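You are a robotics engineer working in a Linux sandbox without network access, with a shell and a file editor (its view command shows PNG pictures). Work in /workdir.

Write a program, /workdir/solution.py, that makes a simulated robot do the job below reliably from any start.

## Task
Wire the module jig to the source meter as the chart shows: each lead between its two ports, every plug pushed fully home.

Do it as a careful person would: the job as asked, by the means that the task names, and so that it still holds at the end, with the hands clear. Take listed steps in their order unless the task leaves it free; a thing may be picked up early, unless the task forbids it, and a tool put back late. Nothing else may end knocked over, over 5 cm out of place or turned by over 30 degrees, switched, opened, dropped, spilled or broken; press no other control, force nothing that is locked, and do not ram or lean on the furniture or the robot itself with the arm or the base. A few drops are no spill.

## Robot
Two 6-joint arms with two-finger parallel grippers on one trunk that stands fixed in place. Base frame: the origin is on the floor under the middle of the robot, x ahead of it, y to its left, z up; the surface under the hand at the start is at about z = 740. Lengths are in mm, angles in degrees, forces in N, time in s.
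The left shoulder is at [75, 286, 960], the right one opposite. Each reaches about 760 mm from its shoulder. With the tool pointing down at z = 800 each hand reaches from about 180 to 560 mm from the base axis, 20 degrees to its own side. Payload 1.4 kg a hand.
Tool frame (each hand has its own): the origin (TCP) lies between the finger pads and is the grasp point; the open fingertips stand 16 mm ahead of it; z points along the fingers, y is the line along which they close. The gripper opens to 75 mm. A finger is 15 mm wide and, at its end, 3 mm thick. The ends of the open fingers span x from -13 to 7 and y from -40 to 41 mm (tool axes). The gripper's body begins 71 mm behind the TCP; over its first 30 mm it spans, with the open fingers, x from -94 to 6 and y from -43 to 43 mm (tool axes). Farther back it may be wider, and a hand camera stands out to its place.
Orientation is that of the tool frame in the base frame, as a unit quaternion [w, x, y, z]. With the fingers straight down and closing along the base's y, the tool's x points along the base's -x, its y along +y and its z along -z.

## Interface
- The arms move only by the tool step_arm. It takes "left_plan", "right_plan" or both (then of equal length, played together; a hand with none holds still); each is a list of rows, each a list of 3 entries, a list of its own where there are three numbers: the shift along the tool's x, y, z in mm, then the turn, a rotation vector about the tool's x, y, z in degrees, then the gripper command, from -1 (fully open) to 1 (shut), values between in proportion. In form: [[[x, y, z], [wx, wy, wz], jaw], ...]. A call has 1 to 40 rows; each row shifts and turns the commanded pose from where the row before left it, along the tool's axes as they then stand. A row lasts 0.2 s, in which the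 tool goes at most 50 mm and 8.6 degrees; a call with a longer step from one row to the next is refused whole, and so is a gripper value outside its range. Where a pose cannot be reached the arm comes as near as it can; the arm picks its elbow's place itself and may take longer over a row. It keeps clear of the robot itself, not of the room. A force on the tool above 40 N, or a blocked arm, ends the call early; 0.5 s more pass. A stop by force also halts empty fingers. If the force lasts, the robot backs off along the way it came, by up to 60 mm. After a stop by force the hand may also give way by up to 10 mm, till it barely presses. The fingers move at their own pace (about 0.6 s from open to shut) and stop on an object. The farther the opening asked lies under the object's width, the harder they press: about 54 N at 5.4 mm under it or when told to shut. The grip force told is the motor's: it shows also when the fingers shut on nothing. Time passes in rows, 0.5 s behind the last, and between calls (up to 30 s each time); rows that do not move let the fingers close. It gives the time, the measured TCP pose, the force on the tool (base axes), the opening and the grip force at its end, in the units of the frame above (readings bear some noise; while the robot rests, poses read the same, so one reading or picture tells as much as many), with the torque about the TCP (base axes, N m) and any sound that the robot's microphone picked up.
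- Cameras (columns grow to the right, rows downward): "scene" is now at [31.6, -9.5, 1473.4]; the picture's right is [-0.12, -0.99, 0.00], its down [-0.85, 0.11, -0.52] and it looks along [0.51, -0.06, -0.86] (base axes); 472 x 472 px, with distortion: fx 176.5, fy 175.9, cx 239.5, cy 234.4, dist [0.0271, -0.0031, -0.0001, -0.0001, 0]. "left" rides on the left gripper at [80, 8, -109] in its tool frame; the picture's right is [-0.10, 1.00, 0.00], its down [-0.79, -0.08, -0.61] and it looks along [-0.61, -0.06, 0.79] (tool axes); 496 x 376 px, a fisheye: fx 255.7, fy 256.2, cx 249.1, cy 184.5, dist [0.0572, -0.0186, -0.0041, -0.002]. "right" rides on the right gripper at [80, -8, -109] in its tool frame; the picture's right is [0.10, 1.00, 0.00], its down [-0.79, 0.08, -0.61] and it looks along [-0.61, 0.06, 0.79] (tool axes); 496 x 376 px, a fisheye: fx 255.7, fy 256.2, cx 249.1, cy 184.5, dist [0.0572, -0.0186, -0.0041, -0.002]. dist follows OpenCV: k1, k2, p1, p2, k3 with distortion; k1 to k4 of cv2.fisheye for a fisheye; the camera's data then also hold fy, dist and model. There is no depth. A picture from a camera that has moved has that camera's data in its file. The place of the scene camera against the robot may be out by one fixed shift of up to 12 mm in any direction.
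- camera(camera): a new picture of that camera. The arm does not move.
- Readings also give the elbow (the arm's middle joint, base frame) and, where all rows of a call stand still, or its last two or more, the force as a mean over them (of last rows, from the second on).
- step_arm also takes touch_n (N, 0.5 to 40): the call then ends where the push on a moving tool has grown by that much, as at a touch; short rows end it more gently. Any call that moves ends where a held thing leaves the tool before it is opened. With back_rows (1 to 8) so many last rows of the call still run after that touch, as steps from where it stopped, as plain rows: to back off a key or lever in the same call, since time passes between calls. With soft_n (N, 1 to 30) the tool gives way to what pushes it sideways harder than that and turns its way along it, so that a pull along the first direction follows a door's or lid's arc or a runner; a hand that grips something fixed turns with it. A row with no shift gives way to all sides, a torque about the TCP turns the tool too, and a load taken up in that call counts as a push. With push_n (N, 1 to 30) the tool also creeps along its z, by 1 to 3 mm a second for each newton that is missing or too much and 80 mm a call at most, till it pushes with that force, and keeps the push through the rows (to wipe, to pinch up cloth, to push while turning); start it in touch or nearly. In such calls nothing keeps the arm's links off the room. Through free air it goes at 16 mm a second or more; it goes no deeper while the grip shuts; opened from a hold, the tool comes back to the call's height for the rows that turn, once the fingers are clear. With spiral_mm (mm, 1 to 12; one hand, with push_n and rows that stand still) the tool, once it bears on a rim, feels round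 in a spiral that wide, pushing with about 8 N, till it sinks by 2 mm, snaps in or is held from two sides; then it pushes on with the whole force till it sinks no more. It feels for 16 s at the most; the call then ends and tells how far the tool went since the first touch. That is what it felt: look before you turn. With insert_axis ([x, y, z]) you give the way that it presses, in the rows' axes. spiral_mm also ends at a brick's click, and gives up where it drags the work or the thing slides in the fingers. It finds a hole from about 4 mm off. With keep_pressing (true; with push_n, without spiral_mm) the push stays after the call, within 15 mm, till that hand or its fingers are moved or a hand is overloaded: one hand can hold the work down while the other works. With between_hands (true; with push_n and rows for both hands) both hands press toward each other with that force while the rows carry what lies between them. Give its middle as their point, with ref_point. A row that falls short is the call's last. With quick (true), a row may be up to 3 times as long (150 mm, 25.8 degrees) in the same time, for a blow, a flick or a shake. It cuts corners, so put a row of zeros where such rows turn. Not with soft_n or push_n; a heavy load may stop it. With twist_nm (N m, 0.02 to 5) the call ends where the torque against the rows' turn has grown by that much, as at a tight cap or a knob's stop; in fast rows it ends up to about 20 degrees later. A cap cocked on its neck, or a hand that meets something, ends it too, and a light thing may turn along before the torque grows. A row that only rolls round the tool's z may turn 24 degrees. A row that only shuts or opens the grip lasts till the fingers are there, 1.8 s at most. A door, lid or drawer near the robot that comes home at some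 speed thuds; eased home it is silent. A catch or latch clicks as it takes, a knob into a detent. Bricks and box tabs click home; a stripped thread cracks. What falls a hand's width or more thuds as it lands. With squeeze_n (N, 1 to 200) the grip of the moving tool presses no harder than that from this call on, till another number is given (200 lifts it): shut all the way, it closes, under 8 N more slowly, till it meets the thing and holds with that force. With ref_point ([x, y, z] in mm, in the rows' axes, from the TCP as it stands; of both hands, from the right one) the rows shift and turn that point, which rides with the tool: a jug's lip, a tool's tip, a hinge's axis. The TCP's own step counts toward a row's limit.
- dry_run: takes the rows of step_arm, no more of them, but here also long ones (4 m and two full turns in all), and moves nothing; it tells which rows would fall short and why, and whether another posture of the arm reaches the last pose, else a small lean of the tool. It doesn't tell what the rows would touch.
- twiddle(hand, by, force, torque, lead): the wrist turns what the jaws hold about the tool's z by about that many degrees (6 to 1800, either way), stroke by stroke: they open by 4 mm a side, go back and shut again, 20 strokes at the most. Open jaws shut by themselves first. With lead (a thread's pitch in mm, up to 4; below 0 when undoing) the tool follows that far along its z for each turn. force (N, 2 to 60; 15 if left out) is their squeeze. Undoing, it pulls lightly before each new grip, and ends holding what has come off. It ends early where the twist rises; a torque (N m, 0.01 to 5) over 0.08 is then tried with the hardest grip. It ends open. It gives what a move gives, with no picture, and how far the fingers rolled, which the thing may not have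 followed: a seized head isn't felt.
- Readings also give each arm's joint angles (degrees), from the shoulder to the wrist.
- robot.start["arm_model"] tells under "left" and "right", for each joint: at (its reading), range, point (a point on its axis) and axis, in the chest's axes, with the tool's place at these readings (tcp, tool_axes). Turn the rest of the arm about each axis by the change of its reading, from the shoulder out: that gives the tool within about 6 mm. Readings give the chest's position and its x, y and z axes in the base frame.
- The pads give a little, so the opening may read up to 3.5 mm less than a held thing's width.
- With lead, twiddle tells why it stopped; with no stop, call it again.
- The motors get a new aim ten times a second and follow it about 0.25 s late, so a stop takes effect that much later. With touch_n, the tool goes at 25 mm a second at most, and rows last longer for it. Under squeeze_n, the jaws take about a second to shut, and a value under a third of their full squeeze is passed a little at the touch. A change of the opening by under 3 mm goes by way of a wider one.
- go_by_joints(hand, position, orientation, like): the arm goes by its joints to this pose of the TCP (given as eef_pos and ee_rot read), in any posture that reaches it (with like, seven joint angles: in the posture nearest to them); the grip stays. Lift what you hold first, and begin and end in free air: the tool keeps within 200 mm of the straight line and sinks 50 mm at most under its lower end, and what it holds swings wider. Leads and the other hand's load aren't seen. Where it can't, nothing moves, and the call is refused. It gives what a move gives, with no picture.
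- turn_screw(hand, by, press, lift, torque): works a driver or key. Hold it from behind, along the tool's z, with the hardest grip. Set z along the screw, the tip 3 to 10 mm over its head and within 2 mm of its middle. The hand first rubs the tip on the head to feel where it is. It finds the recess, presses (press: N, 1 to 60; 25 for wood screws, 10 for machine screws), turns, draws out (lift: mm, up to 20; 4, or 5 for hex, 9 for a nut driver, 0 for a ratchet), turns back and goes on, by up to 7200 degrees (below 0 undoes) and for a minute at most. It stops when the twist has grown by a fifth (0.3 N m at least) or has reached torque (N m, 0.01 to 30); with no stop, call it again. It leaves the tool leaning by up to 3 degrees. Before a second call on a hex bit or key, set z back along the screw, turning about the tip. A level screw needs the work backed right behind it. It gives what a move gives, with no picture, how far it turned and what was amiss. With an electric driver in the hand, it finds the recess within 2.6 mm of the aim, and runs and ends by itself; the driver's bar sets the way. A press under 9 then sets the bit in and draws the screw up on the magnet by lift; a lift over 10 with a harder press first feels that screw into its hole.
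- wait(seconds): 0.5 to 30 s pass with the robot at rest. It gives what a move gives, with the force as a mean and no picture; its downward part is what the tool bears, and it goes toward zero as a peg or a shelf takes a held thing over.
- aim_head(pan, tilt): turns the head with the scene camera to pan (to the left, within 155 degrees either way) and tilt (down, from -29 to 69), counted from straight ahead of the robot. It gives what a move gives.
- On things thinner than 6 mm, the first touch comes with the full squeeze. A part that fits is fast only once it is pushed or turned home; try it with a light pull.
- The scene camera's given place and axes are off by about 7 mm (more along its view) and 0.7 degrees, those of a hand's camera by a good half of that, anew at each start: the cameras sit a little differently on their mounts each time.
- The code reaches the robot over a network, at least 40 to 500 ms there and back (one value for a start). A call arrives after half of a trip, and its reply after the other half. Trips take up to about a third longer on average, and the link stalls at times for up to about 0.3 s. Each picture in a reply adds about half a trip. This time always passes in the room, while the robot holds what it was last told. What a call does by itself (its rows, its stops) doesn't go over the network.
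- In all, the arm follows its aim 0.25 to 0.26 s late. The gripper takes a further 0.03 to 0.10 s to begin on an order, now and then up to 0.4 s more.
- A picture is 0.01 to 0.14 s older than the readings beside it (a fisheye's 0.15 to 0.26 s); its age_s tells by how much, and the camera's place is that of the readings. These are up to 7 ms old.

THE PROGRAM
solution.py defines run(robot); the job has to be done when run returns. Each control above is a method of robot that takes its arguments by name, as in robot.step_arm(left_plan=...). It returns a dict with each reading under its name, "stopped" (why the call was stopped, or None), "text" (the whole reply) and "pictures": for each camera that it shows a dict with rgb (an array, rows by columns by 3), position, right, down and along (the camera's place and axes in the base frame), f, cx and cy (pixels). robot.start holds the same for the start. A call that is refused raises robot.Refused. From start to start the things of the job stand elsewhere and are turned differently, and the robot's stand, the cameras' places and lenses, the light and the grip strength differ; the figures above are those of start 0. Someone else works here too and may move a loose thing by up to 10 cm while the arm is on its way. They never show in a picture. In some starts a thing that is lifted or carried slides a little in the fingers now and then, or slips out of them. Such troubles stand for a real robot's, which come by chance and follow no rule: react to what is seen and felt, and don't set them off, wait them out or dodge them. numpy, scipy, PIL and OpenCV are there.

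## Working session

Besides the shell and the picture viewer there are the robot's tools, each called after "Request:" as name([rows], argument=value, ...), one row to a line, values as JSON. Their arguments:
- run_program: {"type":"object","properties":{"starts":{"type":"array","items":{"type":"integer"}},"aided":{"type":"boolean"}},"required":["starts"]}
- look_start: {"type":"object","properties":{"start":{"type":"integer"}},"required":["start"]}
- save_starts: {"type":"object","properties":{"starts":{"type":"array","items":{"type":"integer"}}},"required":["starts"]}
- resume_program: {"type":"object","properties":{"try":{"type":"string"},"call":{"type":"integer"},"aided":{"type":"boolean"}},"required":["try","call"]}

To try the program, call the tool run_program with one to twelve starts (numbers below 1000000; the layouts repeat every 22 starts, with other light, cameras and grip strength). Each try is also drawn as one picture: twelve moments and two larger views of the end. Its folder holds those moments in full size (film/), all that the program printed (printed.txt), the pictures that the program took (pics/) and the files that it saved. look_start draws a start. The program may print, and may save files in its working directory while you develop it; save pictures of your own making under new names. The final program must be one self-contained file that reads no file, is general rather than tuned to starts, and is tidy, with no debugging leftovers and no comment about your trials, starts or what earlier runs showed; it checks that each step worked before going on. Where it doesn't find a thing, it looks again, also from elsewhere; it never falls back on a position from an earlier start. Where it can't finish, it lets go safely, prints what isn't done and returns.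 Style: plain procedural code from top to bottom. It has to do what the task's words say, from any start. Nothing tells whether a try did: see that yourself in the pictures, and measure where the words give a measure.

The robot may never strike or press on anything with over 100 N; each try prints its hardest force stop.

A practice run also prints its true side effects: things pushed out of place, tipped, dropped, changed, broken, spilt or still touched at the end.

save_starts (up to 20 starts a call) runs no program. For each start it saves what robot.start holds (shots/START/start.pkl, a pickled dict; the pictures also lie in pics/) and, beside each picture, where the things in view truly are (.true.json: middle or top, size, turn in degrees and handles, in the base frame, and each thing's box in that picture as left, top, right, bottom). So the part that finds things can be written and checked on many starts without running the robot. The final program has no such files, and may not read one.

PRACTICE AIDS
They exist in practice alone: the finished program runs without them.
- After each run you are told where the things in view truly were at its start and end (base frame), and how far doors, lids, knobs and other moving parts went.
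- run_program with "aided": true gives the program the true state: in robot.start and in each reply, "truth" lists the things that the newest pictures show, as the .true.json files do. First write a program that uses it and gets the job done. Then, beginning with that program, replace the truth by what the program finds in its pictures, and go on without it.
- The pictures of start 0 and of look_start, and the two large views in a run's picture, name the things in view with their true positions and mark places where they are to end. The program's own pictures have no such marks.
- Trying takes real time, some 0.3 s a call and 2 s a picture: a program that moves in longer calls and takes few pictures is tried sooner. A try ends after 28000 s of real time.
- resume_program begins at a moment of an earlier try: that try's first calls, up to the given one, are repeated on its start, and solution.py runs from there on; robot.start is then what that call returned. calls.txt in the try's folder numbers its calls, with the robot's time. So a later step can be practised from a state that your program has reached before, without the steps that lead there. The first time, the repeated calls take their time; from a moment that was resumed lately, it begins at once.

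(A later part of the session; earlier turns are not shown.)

```bash
cd /workdir && cat src/c_move.py src/d_chart.py
```

```text
from b_see import *
# ---------------------------------------------------------------- moving

def new_arm(robot, hand):
    pose, picture = read_pose(robot.start, hand), robot.start['pictures'][hand]
    camera = np.array(picture['position']), rot(rotvec(np.transpose([picture[k] for k in ('right', 'down', 'along')])))
    arm = {'robot': robot, 'hand': hand, 'model': arm_model(robot.start, hand), 'reply': robot.start,
           'command': pose, 'opening': 75, 'offsets': np.zeros(6), 'slack': np.zeros(6),
           'filled': {}, 'tries': collections.Counter(), 'heard': collections.Counter(),
           'mount': chain(invert(pose), camera), 'lens': {k: picture[k] for k in ('f', 'fy', 'cx', 'cy', 'dist')}}
    arm['joints'] = arm['rest'] = read_joints(arm, robot.start)
    return arm


def true_joints(arm):
    return arm['joints'] + arm['offsets'] - arm['slack']


def tool_pose(arm):
    return forward(arm, true_joints(arm))[0]


def width(arm):
    return arm['reply'][arm['hand'] + '_width']


def shifted(pose, shift):
    return pose[0] + shift, pose[1]


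def reachable(arm, pose):
    """Whether the pose keeps every joint off its stops and the elbow well bent."""
    joints = inverse(arm, pose, arm['rest'])
    low, high = arm['model']['range'] + arm['offsets']
    return (np.linalg.norm(forward(arm, joints)[0][0] - pose[0]) < 1 and joints[2] > np.radians(25)
            and min((joints - low).min(), (high - joints).min()) > np.radians(4))


def listen(arm, reply):
    arm['heard'].update(sound for sound in ('snap', 'pop') if re.search(rf'heard:.*\b{sound}', reply['text']))


def take_readings(arm, reply, command):
    joints = read_joints(arm, reply)
    listen(arm, reply)
    arm.update(reply=reply, command=command, joints=joints, slack=np.clip(arm['slack'] + joints - arm['joints'], -PLAY, PLAY))


def renew_command(arm):
    """Makes the commanded pose known again after rows that fell short."""
    hand, reply = arm['hand'], arm['reply']
    try:
        answer = arm['robot'].go_by_joints(hand=hand, position=reply[hand + '_eef_pos'], orientation=reply[hand + '_ee_rot'],
                                           like=reply[hand + '_joint angles'])
    except arm['robot'].Refused:
        answer = reply
    take_readings(arm, answer, read_pose(reply, hand))


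def follow(arm, commands):
    """Plays joint commands, one a row. Gives whether they all ran."""
    rows, poses, pose = [], [], arm['command']
    for command in np.clip(commands, *(arm['model']['range'] + np.radians([[1], [-1]]))):
        goal = forward(arm, command)[0]
        shift, turn = goal[0] - pose[0], rotvec(pose[1].T @ goal[1])
        count = int(max(np.linalg.norm(shift) / 48, np.degrees(np.linalg.norm(turn)) / 8.4)) + 1
        for _ in range(count):
            rows.append([(shift @ pose[1] / count).tolist(), np.degrees(turn / count).tolist(),
                         1 - arm['opening'] / 37.5])
            pose = pose[0] + shift / count, pose[1] @ rot(turn / count)
            poses.append(pose)
    for first in range(0, len(rows), 40):
        reply = arm['robot'].step_arm(**{arm['hand'] + '_plan': rows[first:first + 40]})
        take_readings(arm, reply, read_pose(reply, arm['hand']) if reply['stopped'] else poses[first:first + 40][-1])
        if reply['stopped']:
            return False
        if 'short by' in reply['text']:
            renew_command(arm)
            return False
    return True


def move(arm, *poses, opening=None, speed=30, exact=True):
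    """Goes through the poses in straight lines, each joint led by its dead band. An exact move ends slowly."""
    if opening is not None:
        arm['opening'] = opening
    joints, lead, commands = true_joints(arm), np.zeros(6), []
    start = tool_pose(arm)
    for index, goal in enumerate(poses):
        shift, turn = goal[0] - start[0], rotvec(goal[1] @ start[1].T)
        length = max(np.linalg.norm(shift), 250 * np.linalg.norm(turn))
        steps = [1, 1, 1, 1.5] if exact and index == len(poses) - 1 else [6]
        while sum(steps) < length:
            steps.append(min(1.6 * steps[-1], speed))
        for part in np.cumsum(steps[::-1]) / sum(steps):
            ahead = inverse(arm, (start[0] + part * shift, rot(part * turn) @ start[1]), joints)
            lead = np.where(abs(ahead - joints) > 1e-4, np.sign(ahead - joints), lead)
            if not commands:
                commands.append(arm['joints'] + DROOP + .8 * lead * DEAD_BAND)
            commands.append(ahead - arm['offsets'] + DROOP + lead * (DEAD_BAND + PLAY))
            joints = ahead
        start = goal
    return follow(arm, commands + commands[-1:])


def rest(arm, rows=1):
    """Lets the arm go slack where it is, and takes new readings."""
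    follow(arm, [arm['joints'] + DROOP] * rows)


def grip(arm, opening):
    arm['opening'] = opening
    rest(arm, 4)


def push_command(arm, pose, force):
    """The joint command that makes the soft arm exert the force at that pose without tilting the tool."""
    joints = inverse(arm, pose, true_joints(arm))
    tool, jacobian = forward(arm, joints)
    lead = np.sign(np.linalg.solve(jacobian, np.r_[force, 0, 0, 0])) * [0, 1, 1, 0, 0, 0]
    torques = jacobian.T @ np.r_[force, np.cross(10 * tool[1][:, 2], force)]
    return joints - arm['offsets'] + arm['slack'] + DROOP + lead * DEAD_BAND + torques / STIFFNESS


def posed(arm, view):
    """The view with the poses of tool and camera that the arm's calibration gives."""
    tool = forward(arm, view['joints'] + arm['offsets'])[0]
    return dict(view, tool=tool, camera=chain(tool, arm['mount']), **arm['lens'])


def look(arm):
    reply = arm['robot'].camera(camera=arm['hand'])
    listen(arm, reply)
    picture = reply['pictures'][arm['hand']]
    view = posed(arm, {'rgb': np.asarray(picture['rgb']), 'joints': arm['joints'] - arm['slack'], 'opening': width(arm)})
    view['open'] = open_pixels(view)
    if 'table' in arm:
        view.update(colour_maps(view, arm['table']))
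    return view


# ---------------------------------------------------------------- calibrating

def fingertip_pixel(view, grey, side):
    y = side * (view['opening'] / 2 + 1.5)
    tip, knuckle = project(view, from_frame(view['tool'], [[5, y, 16], [6, y + 2 * side, -10]]))
    along = (tip - knuckle) / np.linalg.norm(tip - knuckle)
    pixels = tip + grid(np.arange(-55, 28, .25), np.arange(-25, 25, .25)) @ [along, [-along[1], along[0]]]
    patch = sample(grey, pixels)
    dark = patch < (np.percentile(patch[:80], 15) + np.median(patch[180:])) / 2
    _, labels, stats, _ = cv2.connectedComponentsWithStats(dark.astype(np.uint8))
    cells = np.argwhere(labels == 1 + np.argmax(stats[1:, cv2.CC_STAT_AREA]))
    end = cells[:, 0].max()
    return pixels[end, round(cells[cells[:, 0] > end - 10, 1].mean())]


def agreed(pixels):
    """The mean of the first two sightings that agree, or None."""
    return next(((a + b) / 2 for a, b in itertools.combinations(pixels, 2) if np.linalg.norm(a - b) < .8), None)


def calibrate_camera(arm):
    """Finds how the camera truly sits by the open fingertips, seen against the far wall."""
    side, sightings = SIDE[arm['hand']], []

    def remounted(change):
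        return arm['mount'][0] + change[:3], rot(np.radians(change[3:])) @ arm['mount'][1]

    def misfit(change):
        expected = project(dict(arm['lens'], camera=remounted(change)), [[5, 39, 16], [5, -39, 16]])
        return np.r_[(expected - tips).ravel() / .25, change / [4, 4, 4, .5, .5, .5]]

    for yaw, pitch, z in ((-10, 70, 1040), (0, 70, 1060), (-20, 68, 1060), (8, 66, 1080), (-10, 64, 1100), (0, 66, 1010),
                          (0, 0, 950), (-15, 0, 930)):
        move(arm, (np.array([370, 220 * side, z]), tool_turn(yaw * side, pitch)), opening=75, exact=False)
        view = look(arm)
        sightings.append([fingertip_pixel(view, blur(view['rgb'].max(2), .5), finger) for finger in (1, -1)])
        tips = [agreed(pixels) for pixels in zip(*sightings[::-1])]
        if all(tip is not None for tip in tips):
            fit = least_squares(misfit, np.zeros(6))
            if fit.cost < 12:
                arm['mount'] = remounted(fit.x)
                return True
    return False


def fit_arm_and_box(arm, views):
    """Finds the errors of the joint readings and the place of the box. Gives whether all the views agree on them."""
    first = at_height(posed(arm, views[0]), views[0]['row'][2], SOCKET_Z)

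    def box_of(values):
        return first + values[6:9], euler(values[9])

    def misfit(values):
        trial = dict(arm, offsets=np.radians(values[:6]))
        errors = np.array([project(posed(trial, v), from_frame(box_of(values), SOCKETS)) - v['row'] for v in views])
        common = errors.mean(1, keepdims=True)
        return np.r_[(errors - common).ravel() / .35, common.ravel() / .8, values / [.8, 1, 1, 2, 2, 2, 99, 99, 1, 5]]

    fit = least_squares(misfit, np.zeros(10), loss='soft_l1', f_scale=2)
    if abs(fit.fun).max() > 8:
        return False
    arm.update(offsets=np.radians(fit.x[:6]), box=box_of(fit.x))
    return True


FACE_YS, FACE_ZS = np.arange(-108, 108.1, .5), np.arange(-50, 16.1, .5)


def calibrate_arm(arm):
    """Finds the hand's box, calibrates the arm on its sockets and keeps a picture of its face."""
    hand, side, views = arm['hand'], SIDE[arm['hand']], []

    def see_sockets(pose):
        if not (reachable(arm, pose) and move(arm, pose, opening=0)):
            return False
        view = look(arm)
        view['row'] = find_socket_row(view, hand)
        if view['row'] is None or not fit_arm_and_box(arm, views + [view]):
            return False
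        views.append(view)
        return True

    def see_from(x, y, z, yaw, pitch):
        return see_sockets(chain(arm['box'], ([x, y * side, z], tool_turn(yaw * side, pitch))))

    if not any(see_sockets((np.array([x, y * side, z]), tool_turn(0, 36)))
               for x, y, z in ((390, 170, 930), (340, 100, 920), (340, 250, 920), (440, 170, 930))):
        return False
    for station in ((-190, 40, 180, 0, 22), (-90, 0, 125, 0, 14), (-120, 70, 85, -30, 32), (-110, 25, 75, 52, 30),
                    (-70, 60, 60, 0, 32)):
        see_from(*station)
    if not any(see_from(x, y, z, 0, 32) for x, y, z in ((-60, -20, 52), (-65, 20, 58), (-85, 0, 70))):
        return False
    view = posed(arm, views[-1])
    plane = from_frame(arm['box'], grid([0], FACE_YS, FACE_ZS))
    sockets = project(view, from_frame(arm['box'], SOCKETS))
    trim = cv2.estimateAffinePartial2D(sockets, view['row'])[0]
    arm['face'] = sample(view['rgb'], project(view, plane) @ trim[:, :2].T + trim[:, 2])
    return len(views) > 3
from c_move import *
# ---------------------------------------------------------------- reading the chart

def chart_bars(view, pixels):
    """Right end and direction of each lead's bar, in the cells of a picture taken at those pixels; or None."""
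    bars = {}
    for colour in HUES:
        _, labels, stats, _ = cv2.connectedComponentsWithStats((sample(view[colour], pixels) > .3).astype(np.uint8))
        lengths = stats[:, cv2.CC_STAT_HEIGHT] * (stats[:, cv2.CC_STAT_AREA] < 20 * stats[:, cv2.CC_STAT_HEIGHT])
        if lengths.max() < 120:
            return None
        cells = np.argwhere(labels == lengths.argmax())
        line, end = np.polyfit(*cells.T, 1), cells[:, 0].min()
        bars[colour] = np.array([end, np.polyval(line, end)]), -np.array([1, line[0]]) / np.hypot(1, line[0])
    ends = np.array(sorted((end for end, _ in bars.values()), key=lambda end: end[1]))
    gaps = np.diff(ends[:, 1])
    spacing = (ends[-1] - ends[0]) / max(round(gaps.sum() / max(np.median(gaps), 1)), 1)
    spare = [(end + sign * spacing, way) for end, way in bars.values() for sign in (1, -1)
             if np.linalg.norm(ends - end - sign * spacing, axis=1).min() > spacing[1] / 2]
    if gaps.min() < 15 or not spare:
        return None
    light = 255 - sample((255 - view['rgb'].max(2)) * view['open'], pixels)
    bars['black'] = min(spare, key=lambda b: sample(light.T, np.linspace(b[0], b[0] - 120 * b[1])).mean())
    return bars, spacing


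def digit_scores(view, plane, jig_face):
    """How well the digit at the end of each lead's bar matches the digit under each socket of the jig; or None."""
    pixels = project(view, from_frame(plane, grid([0], np.arange(-330, 330), np.arange(-130, 190))))
    found = chart_bars(view, pixels)
    if found is None:
        return None
    (bars, spacing), ink = found, -sample(view['rgb'].max(2), pixels)
    glyphs = [jig_face[abs(FACE_YS - y) <= 10][:, abs(FACE_ZS + 22.5) <= 10] for y in SOCKETS[:, 1]]
    scores = np.zeros((5, 5))
    for row, (end, way) in enumerate(bars[colour] for colour in COLOURS):
        for wide, tall in itertools.product((36, 42, 48), (39, 42, 45)):
            cell = grid(np.arange(-2.3, -.6, 1 / wide), np.arange(-.7, .7, 1 / tall))
            patch = sample(ink.T, end + cell @ [-way * spacing[1], spacing])
            scores[row] = np.maximum(scores[row], [cv2.matchTemplate(patch, glyph, cv2.TM_CCOEFF_NORMED).max()
                                                   for glyph in glyphs])
    return scores


def assign(scores):
    """The best pairing of colours with sockets, and by how much it beats the next best."""
    ranked = sorted((scores[range(5), order].sum(), order) for order in itertools.permutations(range(5)))
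    return dict(zip(COLOURS, ranked[-1][1])), ranked[-1][0] - ranked[-2][0]


def read_chart(left, right):
    """Which socket of the jig the chart gives to each lead, or None."""
    middle = (left['box'][0] + right['box'][0]) / 2, right['box'][1]
    plane, total = chain(middle, ([270, 0, 75], euler(0, -25))), np.zeros((5, 5))
    for x, y, z, yaw in ((10, -30, 140, 5), (-40, -20, 145, 10), (20, -60, 125, 0), (-40, -70, 165, 15), (-80, -20, 130, -5),
                         (40, -10, 155, 0)):
        pose = chain(middle, ([x, y, z], tool_turn(yaw, 68)))
        if reachable(right, pose) and move(right, pose, opening=0):
            scores = digit_scores(look(right), plane, right['face'].min(2))
            if scores is not None and scores.max(1).min() > .68:
                total += scores
                ports, margin = assign(total)
                if margin > .2:
                    return ports
    return None


def read_meter(arm):
    """Which socket of the meter bears each lead's colour."""
    maps = colour_maps({'rgb': arm['face']}, arm['table'])
    rings = [abs(np.linalg.norm(grid(FACE_YS, FACE_ZS) - socket[1:], axis=-1) - 5.5) < 1.5 for socket in SOCKETS]
    return assign(np.array([[maps[c][ring].mean() * (c in HUES) for ring in rings] for c in COLOURS]))[0]
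```

```bash
cd /workdir && sed -n 1,330p src/e_task.py
```

```text
from d_chart import *
# ---------------------------------------------------------------- surveying the table

BOX = np.array([(0, -112, -56), (135, 112, 27)])
BENCH_X, BENCH_Y = (-265, 60), 330          # the bench, from a box: along its x, and outward


def seated(arm, colour, depth=18.):
    """Pose of a plug whose pin is that deep in its socket."""
    return chain(arm['box'], (SOCKETS[arm['ports'][colour]] + [depth - 34, 0, 0], np.eye(3)))


def lookout(arm, variant=0):
    x, y, z, yaw, pitch = ((-200, 45, 175, 0, 10), (-130, 110, 130, -12, 2), (-130, 10, 130, 12, 2))[variant % 3]
    side = SIDE[arm['hand']]
    return chain(arm['box'], ([x, y * side, z], tool_turn(yaw * side, pitch)))


def rise(arm, height=880):
    pose = tool_pose(arm)
    return shifted(pose, UP * max(height - pose[0][2], 0))


def tool_heading(pose):
    return wrap(heading(pose[1][:, 1]) - 90)


def swing(arm, goal):
    """Goes over everything on the table to the pose, the hand turning by way of straight ahead."""
    start = rise(arm)
    above = np.r_[goal[0][:2], start[0][2]], goal[1]
    halfway = (start[0] + above[0]) / 2, tool_turn((tool_heading(start) + tool_heading(goal)) / 2, 25)
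    return move(arm, start, halfway, above, goal)


def go_to_lookout(arm, variant=0):
    goal = lookout(arm, variant)
    if np.linalg.norm(tool_pose(arm)[0] - goal[0]) > 20:
        if tool_pose(arm)[0][2] < 840:
            move(arm, rise(arm, 850), exact=False)
        move(arm, rise(arm), goal, opening=26)


def learn_table_colour(arm):
    go_to_lookout(arm)
    view = look(arm)
    spots = from_frame(arm['box'], grid(np.arange(-200, -40, 5), np.arange(-150, 150, 5), [TABLE_Z - SOCKET_Z]))
    arm['table'] = np.median(sample(view['rgb'], project(view, spots)).reshape(-1, 3), 0)


def boxes(arm, arms):
    """Both boxes as blocks (frame, low corner, high corner). An arm knows the other's box less exactly."""
    return [(a['box'], *(BOX + (a is not arm) * np.array([(-20, -8, 0), (20, 8, 0)]))) for a in arms]


def look_at_table(arm, arms):
    """A view in which the boxes and the plugs in them are masked."""
    view = look(arm)
    solids = [from_frame(frame, block((low[0], y, low[2]), (high[0], y + 16, high[2])))
              for frame, low, high in boxes(arm, arms) for y in range(low[1], high[1], 16)]
    solids += [from_frame(seated(a, c), PLUG_SOLIDS[0] * (1.1 if a is arm else 2.5)) for a in arms for c in a['filled']]
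    solids = [s for s in solids if into_frame(view['camera'], s)[:, 2].min() > 0]
    view['open'] &= grow(cover(view, solids), 2) == 0
    return view


def survey(arms, variant):
    """Looks at the table from both hands and gives the loose plugs, each with the arm whose box it is for."""
    seen = {colour: [] for colour in COLOURS if any(colour not in arm['filled'] for arm in arms)}
    for arm in arms:
        go_to_lookout(arm, variant)
    for arm in arms:
        rest(arm)
        view = arm['overview'] = look_at_table(arm, arms)
        x, y, side = *arm['box'][0][:2], SIDE[arm['hand']]
        for colour in seen:
            for score, place in find_plugs(view, colour, x + np.array(BENCH_X), sorted([y - 240 * side, y + BENCH_Y * side])):
                if score > .5 and bare_around(view, lying(place)) > .35:
                    seen[colour].append((score - abs(place[1] - view['camera'][0][1]) / 1500, place, arm))
    plugs = []
    for colour in seen:
        waiting, places = [arm for arm in arms if colour not in arm['filled']], []
        seen[colour].sort(key=lambda sighting: -sighting[0])
        for _, place, _ in seen[colour]:
            if len(places) < len(waiting) and all(apart(place, p) > 70 for p in places):
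                places.append(place)
        places.sort(key=lambda p: -p[1])
        if len(places) == 1:
            waiting.sort(key=lambda arm: abs(arm['box'][0][1] - places[0][1]))
        for arm, place in zip(waiting, places):
            own = [p for _, p, viewer in seen[colour] if viewer is arm and apart(place, p) < 45]
            plugs.append({'colour': colour, 'arm': arm, 'place': (own + [place])[0]})
    return plugs


# ---------------------------------------------------------------- choosing a grasp

REAR = -9.


def make_grasps():
    """Ways to take a lying plug, the best first. 'along' is where on the plug the fingertips come down.

    Only a grip at the rear keeps the fingers off the box when the plug is home; the others serve to lay it elsewhere.
    Fingers that come down askew do so at the middle, lest they squeeze the plug out, and slide back once it has turned.
    """
    grasps = []
    for yaw, pitch, roll in itertools.product(range(-30, 31, 10), (32, 26, 20, 12), range(-30, 31, 10)):
        way = {'yaw': yaw, 'pitch': pitch, 'roll': roll, 'shut': 7}
        cost = abs(yaw) + 1.3 * (32 - pitch) + abs(roll) * (.7 + abs(roll) / 30 + abs(yaw) / 25)
        along, wider = REAR if abs(yaw) < 15 else 2, .25 * abs(yaw)
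        grasps += [dict(way, kind='rear', along=along, opening=26 + wider, cost=cost),
                   dict(way, kind='rear', along=along, opening=20 + wider, cost=cost + 25),
                   dict(way, kind='front', along=9, opening=21 + wider, cost=cost + 100),
                   dict(way, kind='reversed', along=-2, opening=22 + wider, cost=cost + 120, yaw=yaw + 180)]
        if abs(yaw) < 15:
            grasps.append(dict(way, kind='cone', along=-24, opening=17, cost=cost + 130, shut=4.5))
    return sorted(grasps, key=lambda grasp: grasp['cost'])


GRASPS = make_grasps()


@functools.lru_cache(None)
def gripper_points(opening):
    fingers = [np.linspace(s[:4], s[4:], 6).reshape(-1, 3) for s in finger_solids(opening)]
    sides = [np.linspace(f[1::4], f[3::4], 7).reshape(-1, 3) for f in fingers]
    body = grid(np.linspace(-94, 14, 10), [-46, 0, 46], [-110, -62]).reshape(-1, 3)
    camera = grid([62, 80, 98], [-24, -8, 8, 24], [-130, -110, -92]).reshape(-1, 3)
    return np.vstack(fingers + sides + [body, camera])


def plug_block(pose):
    return pose, (-28, -7, -7), (16, 7, 7)


def filled_block(arm, colour, tail=40):
    return seated(arm, colour), (-tail, -7, -8), (16, 7, 7)


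def obstacles(arm, arms):
    """The boxes, the wall on the left and the plugs that are in place."""
    wall = arms[0]['box'], (-900, BENCH_Y - 10, -900), (900, 900, 900)
    return boxes(arm, arms) + [wall] + [filled_block(a, c) for a in arms for c in a['filled']]


def clear(pose, opening, blocks, margin):
    points = from_frame(pose, gripper_points(opening))
    for frame, low, high in blocks:
        local = into_frame(frame, points)
        if np.linalg.norm(local - np.clip(local, low, high), axis=1).min() < margin:
            return False
    return True


def grasp_pose(place, grasp, height=0.):
    """Tool pose over a lying plug, the lower fingertip that high above the plug's underside."""
    turn = tool_turn(place[3] + grasp['yaw'], grasp['pitch'], grasp['roll'])
    half = grasp['opening'] / 2 + 1
    lowest = (block((-5, -half, 16), (5, half, 16)) @ turn[2]).min()
    position = from_frame(lying(place), [grasp['along'], 0, 0]) - turn @ (FINGERTIP - [0, 0, 1])
    return np.r_[position[:2], place[2] - 7 + height - lowest], turn


def choose_grasp(plug, place, blocks, neighbours):
    """The best grasp that the arm reaches without touching the blocks or the neighbouring plugs, or None.

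    A plug that has given trouble is taken in another way each time.
    """
    arm = plug['arm']
    near = [plug_block(lying(p)) for p in neighbours if apart(p, place) < 90]
    wanted = {3: 'front', 5: 'cone', 7: 'reversed'}.get(arm['tries'][plug['colour']] % 8)
    for grasp in sorted(GRASPS, key=lambda grasp: grasp['kind'] != wanted):
        pose, opening = grasp_pose(place, grasp), grasp['opening']
        margin = 5 if grasp['kind'] == 'rear' else 2.5
        if (all(clear(shifted(pose, height * UP), opening, blocks, margin) for height in (0, 25, 50))
                and clear(pose, opening, near, 1) and reachable(arm, pose)):
            return grasp
    return None


# ---------------------------------------------------------------- picking up and laying down

def in_hand(hold):
    """Pose of a held plug in the tool frame, from its place beside the fingertips and its pitch."""
    turn = tool_turn(0, hold[3]).T
    return FINGERTIP + turn @ hold[:3], turn


def measure_hold(view, colour, hold, spread):
    """How the plug lies in the fingers: near the expected hold, unless it has plainly turned or slid."""
    def pose_of(values):
        return chain(view['tool'], in_hand(values))

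    found = turned = fit_edges([view], colour, pose_of, hold, hold, spread)
    for _ in range(2):
        turned = fit_edges([view], colour, pose_of, turned, found, (5, .5, 1.5, 8))
    if abs(turned[3] + 1 - found[3]) > 4.5:
        found = turned
    slid = refit(view, colour, hold, (8, .5, 3, 8), pose_of)
    return slid if match(view, colour, pose_of(slid)) > max(match(view, colour, pose_of(found)) + .2, .65) else found


def hover_over(arm, arms, plug, neighbours):
    """Looks at a plug from close above. Gives its place, the grasp for it and the view; or None if it has gone."""
    place = plug['place']
    hover = shifted(grasp_pose(place, plug['grasp'], 62), -8 * arm['box'][1][:, 0])
    if not move(arm, rise(arm), shifted(hover, 50 * UP), hover, opening=28):
        return None
    view = look_at_table(arm, arms)
    for score, found in find_plugs(view, plug['colour'], place[0] + [-50, 50], place[1] + [-50, 50])[:1]:
        grasp = choose_grasp(plug, found, obstacles(arm, arms), [p + (found - place) * [1, 1, 0, 0] for p in neighbours])
        if score > .45 and grasp:
            if abs(wrap(found[3] + grasp['yaw'] - place[3] - plug['grasp']['yaw'])) > 35:
                swing(arm, grasp_pose(found, grasp, 62))
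            return found, grasp, view
    return None


def come_down(arm, arms, colour, place, grasp, first_view):
    """Steers the open fingers down around a lying plug by sight. Gives the plug's place, or None."""
    if not move(arm, grasp_pose(place, grasp, 20), opening=grasp['opening']):
        return None
    view = look_at_table(arm, arms)
    place = refit(view, colour, place, (8, 8, .2, 5))
    place = fit_edges([first_view, view], colour, lying, place, place, (8, 8, 3, 5))
    place[2] = max(place[2], TABLE_Z + 6.5)
    place = fit_edges([view], colour, lying, place, place, (5, 5, .05, 1))
    if match(view, colour, lying(place)) < .45:
        return None
    via = [grasp_pose(place, grasp, 16)]
    for _ in range(3):
        if not move(arm, *via, grasp_pose(place, grasp, -2), speed=6):
            return None
        view = look_at_table(arm, arms)
        place = refit(view, colour, place, (4, 4, .1, 4))
        miss = (grasp_pose(place, grasp)[0] - view['tool'][0]) @ lying(place)[1]
        if abs(miss[0]) < 5 and abs(miss[1]) < 4 and miss[2] > -7:
            break
        via = [shifted(tool_pose(arm), 4 * UP), grasp_pose(place, grasp, 3 - min(miss[2], 0))]
    return place


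def cage(arm, place, grasp):
    """Closes the fingers till they all but touch the plug; higher up if a cable gets in between."""
    for height in (5, 8, None):
        grip(arm, 15.2)
        if arm['reply'][arm['hand'] + '_finger_force'] < 3.5:
            return True
        grip(arm, grasp['opening'])
        if height is None or not move(arm, grasp_pose(place, grasp, height)):
            return False


def pick_up(arm, arms, colour, place, grasp, first_view):
    """Grips a lying plug and lifts it. Gives how it is held, or None."""
    place = come_down(arm, arms, colour, place, grasp, first_view)
    if place is None or not cage(arm, place, grasp):
        return None
    if grasp['kind'] == 'rear' and grasp['along'] != REAR:
        place = refit(look_at_table(arm, arms), colour, place + [0, 0, 0, .8 * grasp['yaw']], (5, 5, .1, 8))
        slide = REAR - into_frame(lying(place), from_frame(tool_pose(arm), FINGERTIP))[0]
        move(arm, shifted(tool_pose(arm), slide * lying(place)[1][:, 0]))
    grip(arm, grasp['shut'])
    tool = tool_pose(arm)
    if not move(arm, shifted(tool, 25 * UP), speed=12, exact=False) or not holding(arm):
        return None
    if width(arm) > 14.6:
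        move(arm, tool, speed=10)
        return None
    tips = into_frame(lying(place), from_frame(tool, FINGERTIP))
    hold = np.array([-tips[0], 0, min(-tips[2], 4.3), heading(-tool[1][2, ::-2])])
    return measure_hold(look(arm), colour, hold, (5, .5, .7, 1.5)) if grasp['kind'] == 'rear' else hold


def holding(arm):
    return width(arm) > arm['opening'] + 1


def let_go(arm):
    grip(arm, max(width(arm) + 11, 18))
    pose = tool_pose(arm)
    move(arm, shifted(pose, 30 * UP + 8 * pose[1][:, 0]), speed=12, exact=False)


def lay_down(arm, hold, spot):
    """Sets the held plug on the table at the spot. It comes in backward, to shed any cable that lies across it."""
    def tool_at(yaw, ahead=0, above=0):
        return chain(chain(lying((*spot[:3], yaw)), ([ahead, 0, above], np.eye(3))), invert(in_hand(hold)))

    yaw = next((a for a in np.linspace(wrap(spot[3]), 0, 8) if reachable(arm, tool_at(a))), 0)
    back = shifted(tool_pose(arm), -30 * arm['box'][1][:, 0])
    halfway = (back[0] + tool_at(yaw, 0, 35)[0]) / 2, tool_at((yaw + tool_heading(back)) / 2)[1]
    move(arm, back, halfway, tool_at(yaw, 30, 35), tool_at(yaw, 30, 7), tool_at(yaw, 0, 2), speed=20)


# ---------------------------------------------------------------- plugging in

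def detail(face, valid):
    """The fine contrast of a picture of a box's face."""
    logs, weight = np.log(face.min(2) + 8), valid.astype(np.float32)
    return np.clip(blur(logs, 1) - blur(logs * weight, 6) / (blur(weight, 6) + 1e-3), -.25, .25) * weight


def socket_drift(arm, view, colour, plug, known_drift=(0, 0, 0)):
    """How far the face, around the socket, appears from where the arm's readings put it (box frame)."""
    plugs = [plug] + [seated(arm, c) for c in arm['filled']]
    hidden = grow(~view['open'] | cover(view, [from_frame(p, s) for p in plugs for s in PLUG_SOLIDS]), 2)
    pixels = project(view, from_frame(arm['box'], grid([0], FACE_YS, FACE_ZS)))
    near = np.exp(-((grid(FACE_YS, FACE_ZS) - SOCKETS[arm['ports'][colour], 1:]) ** 2).sum(-1) / (2 * 45 ** 2))
    valid = sample(1 - hidden, pixels) > .9
    seen = detail(sample(view['rgb'], pixels), valid)
    known = np.pad(detail(arm['face'], np.ones_like(valid)), 20)
    weight = (near * valid).astype(np.float32)
    score = cv2.matchTemplate(known, seen * weight, cv2.TM_CCORR) / np.sqrt(
        abs(cv2.matchTemplate(known ** 2, weight, cv2.TM_CCORR)) * (seen ** 2 * weight).sum() + 1e-6)
    cell = np.unravel_index(score.argmax(), score.shape)
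    return np.r_[0, (20 - np.array(cell)) / 2] if score.max() > .35 else np.array(known_drift, float)


def next_probe(misses):
    """The likeliest place of the hole, given the places where the pin met the rim."""
    spots = grid([0], np.arange(-4, 4.1, .5), np.arange(-7, 7.1, .5)).reshape(-1, 3)
    chance = np.exp(-((spots[:, 1:] / [1.4, 2.4]) ** 2).sum(1) / 2)
    for miss in misses:
        chance *= 1 - .85 * np.exp(-(np.linalg.norm((spots - miss)[:, 1:], axis=1) / 1.7) ** 4)
    return spots[chance.argmax()]


def holding_well(arm, hold):
```

```bash
cd /workdir && sed -n 330,610p src/e_task.py; cat trace_tail.py build.py ed.py tr.sh ev.sh mv.py
```

```text
def holding_well(arm, hold):
    return 12 < width(arm) < 14.6 and 0 < hold[0] < 18 and hold[2] > -9 and 10 < hold[3] < 40


def tool_for(job, depth, aside=(0, 0, 0)):
    """Tool pose that has the pin of the held plug that deep in its socket and that far off the socket's axis."""
    arm = job['arm']
    plug = shifted(seated(arm, job['colour'], depth), arm['box'][1] @ (job['drift'] + aside))
    return chain(plug, invert(in_hand(job['hold'])))


def pin(job):
    """Where the tip of the pin is, from the mouth of its socket (box frame)."""
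    arm = job['arm']
    tip = from_frame(chain(tool_pose(arm), in_hand(job['hold'])), [34, 0, 0])
    return into_frame(arm['box'], tip) - SOCKETS[arm['ports'][job['colour']]] - job['drift']


def sight(job, carried=False):
    """Looks how the plug lies in the fingers and where the socket is."""
    def pose_of(values):
        return chain(view['tool'], in_hand(values))

    view, colour, hold, spread = look(job['arm']), job['colour'], job['hold'], (.5, .2, .2, .5)
    job['hold'] = measure_hold(view, colour, hold, spread) if carried else fit_edges([view], colour, pose_of, hold, hold, spread)
    job['drift'] = socket_drift(job['arm'], view, colour, pose_of(job['hold']), job['drift'])


def push(job, depth, forces, aside=(0, 0, 0)):
    """Pushes along the socket with one force after the other. Gives whether the plug snapped home."""
    arm = job['arm']
    snaps = arm['heard']['snap']
    follow(arm, [push_command(arm, tool_for(job, depth, aside), force * arm['box'][1][:, 0]) for force in forces])
    return arm['heard']['snap'] > snaps


def push_till_snap(job, aside=(0, 0, 0)):
    return any(pin(job)[0] > least and push(job, 18, (8, 11, 14, 16, force, force, force, force, 12, 6, 2, 0), aside)
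               for force, least in ((18, 7), (24, 11)))


def draw_back(job, aside=(0, 0, 0)):
    for force in (6, 12, 18, 25):
        if pin(job)[0] > 8:
            push(job, 8, (-force / 2, -force, -force, -force / 2, 0), aside)
    return move(job['arm'], tool_for(job, -10))


def plug_in(job):
    """Brings the held plug to its socket and pushes it in. Gives 'home', 'part way', 'missed' or 'snagged'."""
    arm = job['arm']
    way = rise(arm, 850), shifted(tool_for(job, -50), 45 * UP), shifted(tool_for(job, -30), 25 * UP), tool_for(job, -24)
    if not move(arm, *way):
        return 'snagged'
    sight(job, carried=True)
    misses, trim = [], np.array([0, 0, .8])
    while len(misses) < 5 and holding_well(arm, job['hold']):
        aside = next_probe(misses)
        for depth in (-5, 3, 3.5, 4):
            if not move(arm, tool_for(job, depth, aside + trim)) or np.linalg.norm((pin(job) - aside)[1:]) > 14:
                return 'snagged'
            sight(job)
            error = (aside - pin(job)) * [0, 1, 1]
            if depth > 0 and (np.linalg.norm(error) < 1.5 or pin(job)[0] > 2.5):
                break
            trim = np.clip(trim + .5 * error * (depth > 0), -6, 6)
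        misses.append(pin(job) * [0, 1, 1])
        if push(job, 6, (1, 2, 3, 3), aside) or push(job, 10, (3, 5, 7, 8, 8), aside) or push_till_snap(job, aside):
            return 'home'
        if pin(job)[0] > 12:
            return 'part way'
        if not draw_back(job, aside):
            break
    return 'missed'


def new_job(arm, colour):
    return {'arm': arm, 'colour': colour, 'drift': np.zeros(3), 'hold': np.array([10, 0, 3, 32.])}


def grip_in_socket(job, depth):
    """Grips a plug that sits about that deep in its socket. Gives whether it is held."""
    arm = job['arm']
    if not move(arm, rise(arm, 850), shifted(tool_for(job, depth), 50 * UP), shifted(tool_for(job, depth), 20 * UP), opening=24):
        return False
    job['drift'] = socket_drift(arm, look(arm), job['colour'], seated(arm, job['colour']))
    if not move(arm, shifted(tool_for(job, depth), 12 * UP), tool_for(job, depth), speed=6):
        return False
    grip(arm, 7)
    job['hold'][[0, 2]] += np.clip(([depth, 0, 0] - pin(job))[[0, 2]], -6, 6)
    return width(arm) > 12


def push_home(job):
    """Pushes on a plug that is part way in. One that does not snap home is drawn out."""
    if not grip_in_socket(job, 14):
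        return 'unknown'
    if push_till_snap(job):
        return 'home'
    draw_back(job)
    return 'missed'


def press_all(arm):
    """Presses each plug once more, since a tug on a lead can draw it out a little without a sound."""
    for colour in sorted(arm['filled'], key=arm['ports'].get):
        job = new_job(arm, colour)
        for _ in range(2):
            held = grip_in_socket(job, 17)
            if held:
                push(job, 18, (4, 8, 12, 16, 20, 20, 20, 20, 12, 6, 2, 0))
            let_go(arm)
            if held:
                break


def inspect(arm, least_depth):
    """Looks along the box. Strikes off the plugs that have gone and marks those that stand out."""
    sightings = {colour: [] for colour in arm['filled']}
    for y in (40, -40) * bool(sightings):
        move(arm, chain(arm['box'], ([-35, y, 75], tool_turn(0, 12))), opening=26)
        view = look(arm)
        for colour in sightings:
            def pose_of(values):
                return shifted(seated(arm, colour, 0), arm['box'][1] @ (drift + values))

            drift = socket_drift(arm, view, colour, seated(arm, colour))
            found = refit(view, colour, np.array([18., 0, 0]), (6, 1, .2), pose_of)
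            sightings[colour].append((match(view, colour, pose_of(found)), found[0]))
    go_to_lookout(arm)
    for colour in sightings:
        score, depth = np.max(sightings[colour], axis=0)
        if score < .3:
            del arm['filled'][colour]
        elif depth < least_depth:
            arm['filled'][colour] = False
    return sightings


# ---------------------------------------------------------------- the job

ROUNDS = 60


def other_end(plug, plugs, arms):
    """Where the lead's other plug is, as far as is known."""
    ends = [p['place'] for p in plugs if p is not plug and p['colour'] == plug['colour']]
    ends += [seated(a, plug['colour'], -10)[0] for a in arms if a is not plug['arm']]
    return ends[0][:2]


def neighbours_of(plug, plugs):
    return [p['place'] for p in plugs if p is not plug]


def free_spot(plug, plugs, arms, near=None):
    """A place on the open table, within the lead's reach, from which the plug is easy to pick up."""
    arm, end = plug['arm'], other_end(plug, plugs, arms)
    side = SIDE[arm['hand']]
    local = grid(np.arange(-190, -100, 10), side * np.arange(-40, 200, 10), [TABLE_Z + 7 - SOCKET_Z]).reshape(-1, 3)
    spots = from_frame(arm['box'], local)
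    cost = abs(apart(spots.T, end) - 430) + .4 * abs(local[:, 0] + 120) if near is None else apart(spots.T, near)
    for place in neighbours_of(plug, plugs):
        cost += 300 * ramp(np.linalg.norm(into_frame(lying(place), spots)[:, :2] / [100, 42], axis=1), 1, 0)
    return np.r_[spots[cost.argmin()], 80 * side]


def choose_plug(plugs, arms):
    """The plug to take next, or None. Its 'direct' tells whether it goes to its socket or is only laid elsewhere.

    Leads are finished one by one, those nearest to the boxes first. A plug waits while it would wall in another.
    """
    def grasp_for(plug, extra=()):
        return choose_grasp(plug, plug['place'], obstacles(plug['arm'], arms) + list(extra), neighbours_of(plug, plugs))

    def walls_in(plug, other):
        distance = apart(other['place'], seated(plug['arm'], plug['colour'])[0])
        if other is plug or distance > 180 or not other['grasp']:
            return other is not plug and distance < 100
        grasp = grasp_for(other, [filled_block(plug['arm'], plug['colour'], 55)])
        return not grasp or grasp['cost'] > max(other['grasp']['cost'] + 5, 40)

    for plug in plugs:
        plug['grasp'] = grasp_for(plug)
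    for plug in plugs:
        plug['waits'] = not plug['grasp'] or any(walls_in(plug, other) for other in plugs)
    options = [plug for plug in plugs if plug['grasp']]
    for plug in options:
        arm, colour = plug['arm'], plug['colour']
        rear, from_face = plug['grasp']['kind'] == 'rear', -into_frame(arm['box'], plug['place'][:3])[0]
        drag = max(apart(other_end(plug, plugs, arms), seated(arm, colour, -30)[0]) - 440, 0)
        plug['direct'] = rear and not (plug['waits'] and from_face < 95 and arm['tries'][colour] < 1)
        plug['cost'] = (from_face + 2 * drag + .5 * plug['grasp']['cost'] + 80 * arm['tries'][colour]
                        + 300 * (rear and plug['waits']) + 100 * any(p['waits'] for p in plugs if p['colour'] == colour)
                        - 200 * any(colour in a['filled'] for a in arms))
    return min(options, key=lambda plug: plug['cost'], default=None)


def serve(plug, plugs, arms):
    """Takes a plug to its socket or, failing that, to a better place on the table."""
    arm, colour = plug['arm'], plug['colour']
    job, outcome, spot = new_job(arm, colour), 'missed', free_spot(plug, plugs, arms)
    if colour in arm['filled']:
        outcome = push_home(job)
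        del arm['filled'][colour]
    else:
        seen = hover_over(arm, arms, plug, neighbours_of(plug, plugs))
        if seen is None:
            return
        place, grasp, view = seen
        job['hold'] = pick_up(arm, arms, colour, place, grasp, view)
        if job['hold'] is not None and plug['direct'] and grasp['kind'] == 'rear' and holding_well(arm, job['hold']):
            outcome = plug_in(job)
        if outcome == 'snagged':
            spot = free_spot(plug, plugs, arms, near=place)
        spot[3] += 180 * (grasp['kind'] == 'reversed')
    if outcome in ('home', 'part way', 'unknown'):
        arm['filled'][colour] = outcome == 'home'
    elif job['hold'] is not None and holding(arm):
        lay_down(arm, job['hold'], spot)
    let_go(arm)
    if outcome == 'unknown':
        inspect(arm, 0)


def not_home(arms):
    return [(arm, colour) for arm in arms for colour in COLOURS if not arm['filled'].get(colour)]


def wire(arms):
    """Plugs in one plug after the other, till a last look finds them all home."""
    variant, least_depth = 0, 13.5
    for _ in range(ROUNDS):
        if sum(arm['heard'].pop('pop', 0) for arm in arms):
            for arm in arms:
                inspect(arm, 13.5)
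        if not not_home(arms):
            for arm in arms:
                press_all(arm)
                inspect(arm, least_depth)
            if not not_home(arms):
                return
            least_depth -= 3
        plugs = survey(arms, variant)
        part_way = [{'arm': arm, 'colour': colour} for arm, colour in not_home(arms) if colour in arm['filled']]
        plug = part_way[0] if part_way else choose_plug(plugs, arms)
        variant = 0 if plug else variant + 1
        if plug:
            serve(plug, plugs, arms)
            plug['arm']['tries'][plug['colour']] += 1
        elif variant > 3:
            return


def get_ready(arms):
    """Calibrates both arms on their boxes and reads which socket each lead belongs in. Gives whether that worked."""
    left, right = arms
    for arm in arms:
        move(arm, (np.array([280, 290 * SIDE[arm['hand']], 990]), tool_turn(0, 10)), exact=False)
    for arm in arms:
        if not (calibrate_camera(arm) and calibrate_arm(arm)):
            return False
        learn_table_colour(arm)
    left['ports'], right['ports'] = read_meter(left), read_chart(left, right)
    return right['ports'] is not None


def run(robot):
    arms = [new_arm(robot, hand) for hand in HANDS]
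    if not get_ready(arms):
        print('Not done: the boxes or the chart could not be made out, so no lead was plugged in.')
        return
    wire(arms)
    for arm in arms:
        go_to_lookout(arm)
    for arm, colour in not_home(arms):
        print(f"Not done: the {colour} lead is not home in the {'meter' if arm['hand'] == 'left' else 'jig'}.")
import pickle as _pk, re as _re, traceback as _tb
np.set_printoptions(precision=1,suppress=True,linewidth=220)
_L={'calls':[],'n':0,'truth':None,'views':[],'d':0,'ev':[],'t':0}
def _s(x):
    if isinstance(x,np.ndarray): return '['+' '.join('%.1f'%v for v in x.ravel())+']' if x.size<12 else '..'
    if isinstance(x,(float,np.floating)): return '%.2f'%x
    if isinstance(x,dict): return x['hand'][0].upper() if 'hand' in x else '#%s'%x.get('n') if 'rgb' in x else '{'+' '.join(_s(v) for v in x.values())+'}'
    if isinstance(x,(list,tuple)): return '('+' '.join(_s(v) for v in x)+')'
    return '' if callable(x) else str(x)
_F=[]
def _p(*a): _F.append('%d '%_L['n']+' '*_L['d']+' '.join(_s(x) for x in a))
def _true(colour,near):
    T=_L['truth'] or []; P=[t for t in T if t['name']==colour+' plug']; K=[t['corners'] for t in T if t['name']==colour+' lead']
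    if not P: return None
    t=min(P,key=lambda t:np.linalg.norm(np.array(t['centre'])-near[:3])); c=np.array(t['centre'],float); y=0
    if K: K=np.array(K[0]); y=heading(c-K[np.argmin(abs(np.linalg.norm((K-c)[:,:2],axis=1)-31))])
    return np.r_[c,y,t['tilt']]
class _R:
    def __init__(s,r): s.r=r; s.start=r.start; s.Refused=r.Refused
    def __getattr__(s,name):
        def f(**k):
            o=getattr(s.r,name)(**k); _L['n']+=1; _L['t']=o.get('time',_L['t'])
            if name=='camera': _L['truth']=o.get('truth')
            _L['calls'].append((name,k,dict(o,pictures={c:{a:b for a,b in p.items() if a!='rgb'} for c,p in o['pictures'].items()})))
            x=[l for l in o['text'].split('\n') if _re.search('heard|leant|short|slid|slip',l)]
            if name!='camera' and (o['stopped'] or x): _p('!!',str(o['stopped'])[:160],str(x)[:160])
            return o
        return f
def _wrap(name,post=None,pre=False):
    if name not in globals(): return
    f=globals()[name]
    def g(*a,**k):
        if pre: _p(name,*[x for x in a if not isinstance(x,list)],'t=%d'%_L['t'])
        _L['d']+=pre; o=f(*a,**k); _L['d']-=pre
        if post: post(o,*a)
        else: _p(name,'->',o)
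        return o
    globals()[name]=g
def _look(v,arm):
    v['n']=_L['n']; _L['views'].append({k:x for k,x in v.items() if k not in COLOURS+('rgb','open','logs','bare')}|{'hand':arm['hand'],'table':arm.get('table'),'truth':_L['truth']})
    _L.setdefault('arms',{})[arm['hand']]={k:x for k,x in arm.items() if k not in('robot','overview','reply')}
def _edges(o,views,colour,pose_of,*a):
    if _L['d'] and not {'measure_hold','sight','find_plugs'}&{f.name for f in _tb.extract_stack()}:
        P=pose_of(o); _L['ev'].append((views[-1]['n'],colour,P)); t=_true(colour,P[0])
        _p('fit',len(views),o,match(views[-1],colour,P),*([] if t is None else ['err',(P[0]-t[:3])@euler(heading(P[1][:,0])),'tilt',int(t[4])]),'tipz',from_frame(views[-1]['tool'],[5,0,16])[2])
def _follow(o,arm,cmds,*a):
    _L.setdefault('fo',[]).append((_L['n'],arm['hand'],[f.name for f in _tb.extract_stack()[-5:-2]],np.array(cmds),arm['joints'],o))
    if _L.get('in'): _p('  tool',into_frame(arm['box'],tool_pose(arm)[0]),np.degrees(rotvec(tool_pose(arm)[1]@tool_turn(0,32).T)),width(arm),np.array(arm['reply'][arm['hand']+'_force']))
_wrap('look',_look); _wrap('fit_edges',_edges)
_wrap('grip',lambda o,arm,w:_p('grip',w,width(arm),arm['reply'][arm['hand']+'_finger_force']))
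_wrap('calibrate_camera',lambda o,arm:_p('cam',o,arm['mount'][0]))
_wrap('fit_arm_and_box',lambda o,arm,v:_p('cal',len(v),np.degrees(arm['offsets']),arm['box'][0],heading(arm['box'][1][:,0]),np.array([np.linalg.norm(project(posed(arm,w),from_frame(arm['box'],SOCKETS))-w['row'],axis=1).max() for w in v])) if len(v)>5 else 0)
_wrap('survey',lambda o,*a:_p('survey',*['%s-%s%s'%(p['arm']['hand'][0],p['colour'][:3],str(p['place'][[0,1,3]].round().astype(int).tolist()).replace(' ','')) for p in o]))
_wrap('follow',_follow)
for _n in ('hover_over','pick_up','plug_in','lay_down','push_home','press_all'): _wrap(_n,pre=True)
_wrap('read_chart'); _wrap('inspect',lambda o,arm,d:_p('inspect',arm,*[x for c in o for x in (c,np.array(o[c]))])); _wrap('sight',lambda o,job,*a:_p('pin',pin(job),'hold',job['hold'],'drift',job['drift'][1:],_true(job['colour'],tool_pose(job['arm'])[0]))); _wrap('push',lambda o,job,d,f,*a:_p('push',max(f,key=abs),pin(job),np.array(job['arm']['reply'][job['arm']['hand']+'_force']))); _wrap('next_probe',lambda o,m:(_p('probe',o,m[-1:]),_L.__setitem__('np',len(m)+1))); _wrap('measure_hold',lambda o,v,c,*a:(_L['ev'].append((v['n'],c,chain(v['tool'],in_hand(o)))),_p('hold',o,match(v,c,_L['ev'][-1][2]),_true(c,_L['ev'][-1][2][0])))); _wrap('renew_command',lambda o,arm:_p('renew',arm['reply']['text'][:200],arm['command'][0])); _wrap('read_meter'); _wrap('digit_scores',lambda o,*a:_p('digits',None if o is None else (o.argmax(1),100*o.max(1))))
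def _sum(o,plug,plugs,arms):
    a=plug['arm']; _L['sum'].append('%s%s%s%d@%d'%(a['hand'][0].upper(),plug['colour'][:3],('+' if a['filled'][plug['colour']] else '?') if plug['colour'] in a['filled'] else '-' if plug.get('direct',1) else '~',_L.pop('np',0),_L['n']))
_L['sum']=[]; _L['sn']={}; _wrap('serve',_sum)
def _final():
    T=_L['truth']
    if not T: return ''
    return ' '.join('%s(%d,%d,%d)'%(t['name'][:3],*t['centre']) for t in T if t['name'].endswith('plug') and not (abs(t['centre'][2]-796)<2 and min(abs(t['centre'][0]-x) for x in (475,525))<.6))
_pi=plug_in
def plug_in(*a):
    _L['in']=_L.get('verbose',0); o=_pi(*a); _L['in']=0; return o
_run=run
def run(robot):
    try: r=_R(robot); _run(r); r.camera(camera='scene')
    except Exception: print(_tb.format_exc())
    _pk.dump(dict(_L,start=robot.start),open('log.pkl','wb')); open('trace.txt','w').write('\n'.join(_F)+'\n'); print(' '.join(_L['sum']),'t=%d cpu=%d'%(_L['t'],__import__('time').process_time()),'OUT:',_final())
import glob,sys,re
parts=[open(f).read() for f in sorted(glob.glob('/workdir/src/[a-z]_*.py'))]
src=parts[0].rstrip('\n')+''.join('\n\n\n'+p.split('\n',1)[1].rstrip('\n') for p in parts[1:])+'\n'
open('/workdir/prog.py','w').write(src)
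open('/workdir/solution.py','w').write(src if 'final' in sys.argv else src+'\n\n'+open('/workdir/trace_tail.py').read()+'\n'+'\n'.join(a for a in sys.argv[1:])+'\n')
def sub(f,a,b,n=1):
    f='/workdir/src/'+f; s=open(f).read(); assert a in s,(f,a); open(f,'w').write(s.replace(a,b,n))
def func(f,name,text):
    """replace top-level function by text ('' removes)"""
    import re
    f='/workdir/src/'+f; s=open(f).read(); m=re.search(r'^def %s\(.*?(?=\n\n\n|\n*\Z)'%name,s,re.S|re.M); assert m,name
    s=s[:m.start()]+text.strip('\n')+s[m.end():]; open(f,'w').write(re.sub(r'\n{4,}','\n\n\n',s))
#!/bin/bash
# tr.sh RUN from to
awk -v a=$2 -v b=$3 '$1>=a && $1<=b' runs/$1/trace.txt | cut -c1-${4:-140} | sed 's/  */ /g'
#!/bin/bash
# condensed events
./tr.sh ${1/_/_start} $2 $3 200 | grep -v "pick_up [LR]\| probe \| fit \|lay_down ->\|hover_over [LR]\| pin \|plug_in {\|grip 24\|pick_up -> \[" | sed 's/; the commanded pose is now the measured one//; s/hover_over //; s/stopped in row//' | cut -c1-${4:-110}
from lg import *
# mv.py run:n,n run:n ...  full views from several runs
ims=[];labs=[]
for a in sys.argv[1:]:
    run,ns=a.split(':'); L=log(run.replace('_','_start'))
    for n in ns.split(','):
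        n=min(L['V'],key=lambda m:abs(m-int(n))); v=full(L['V'][n]); P=[e[2] for e in L['ev'] if e[0]==n][-1:]
        ims.append(crop(v,P,1,(130,366,50,446))); labs.append('%s:%d'%(run[4:],n))
sheet(ims,cols=4,labels=labs)
```

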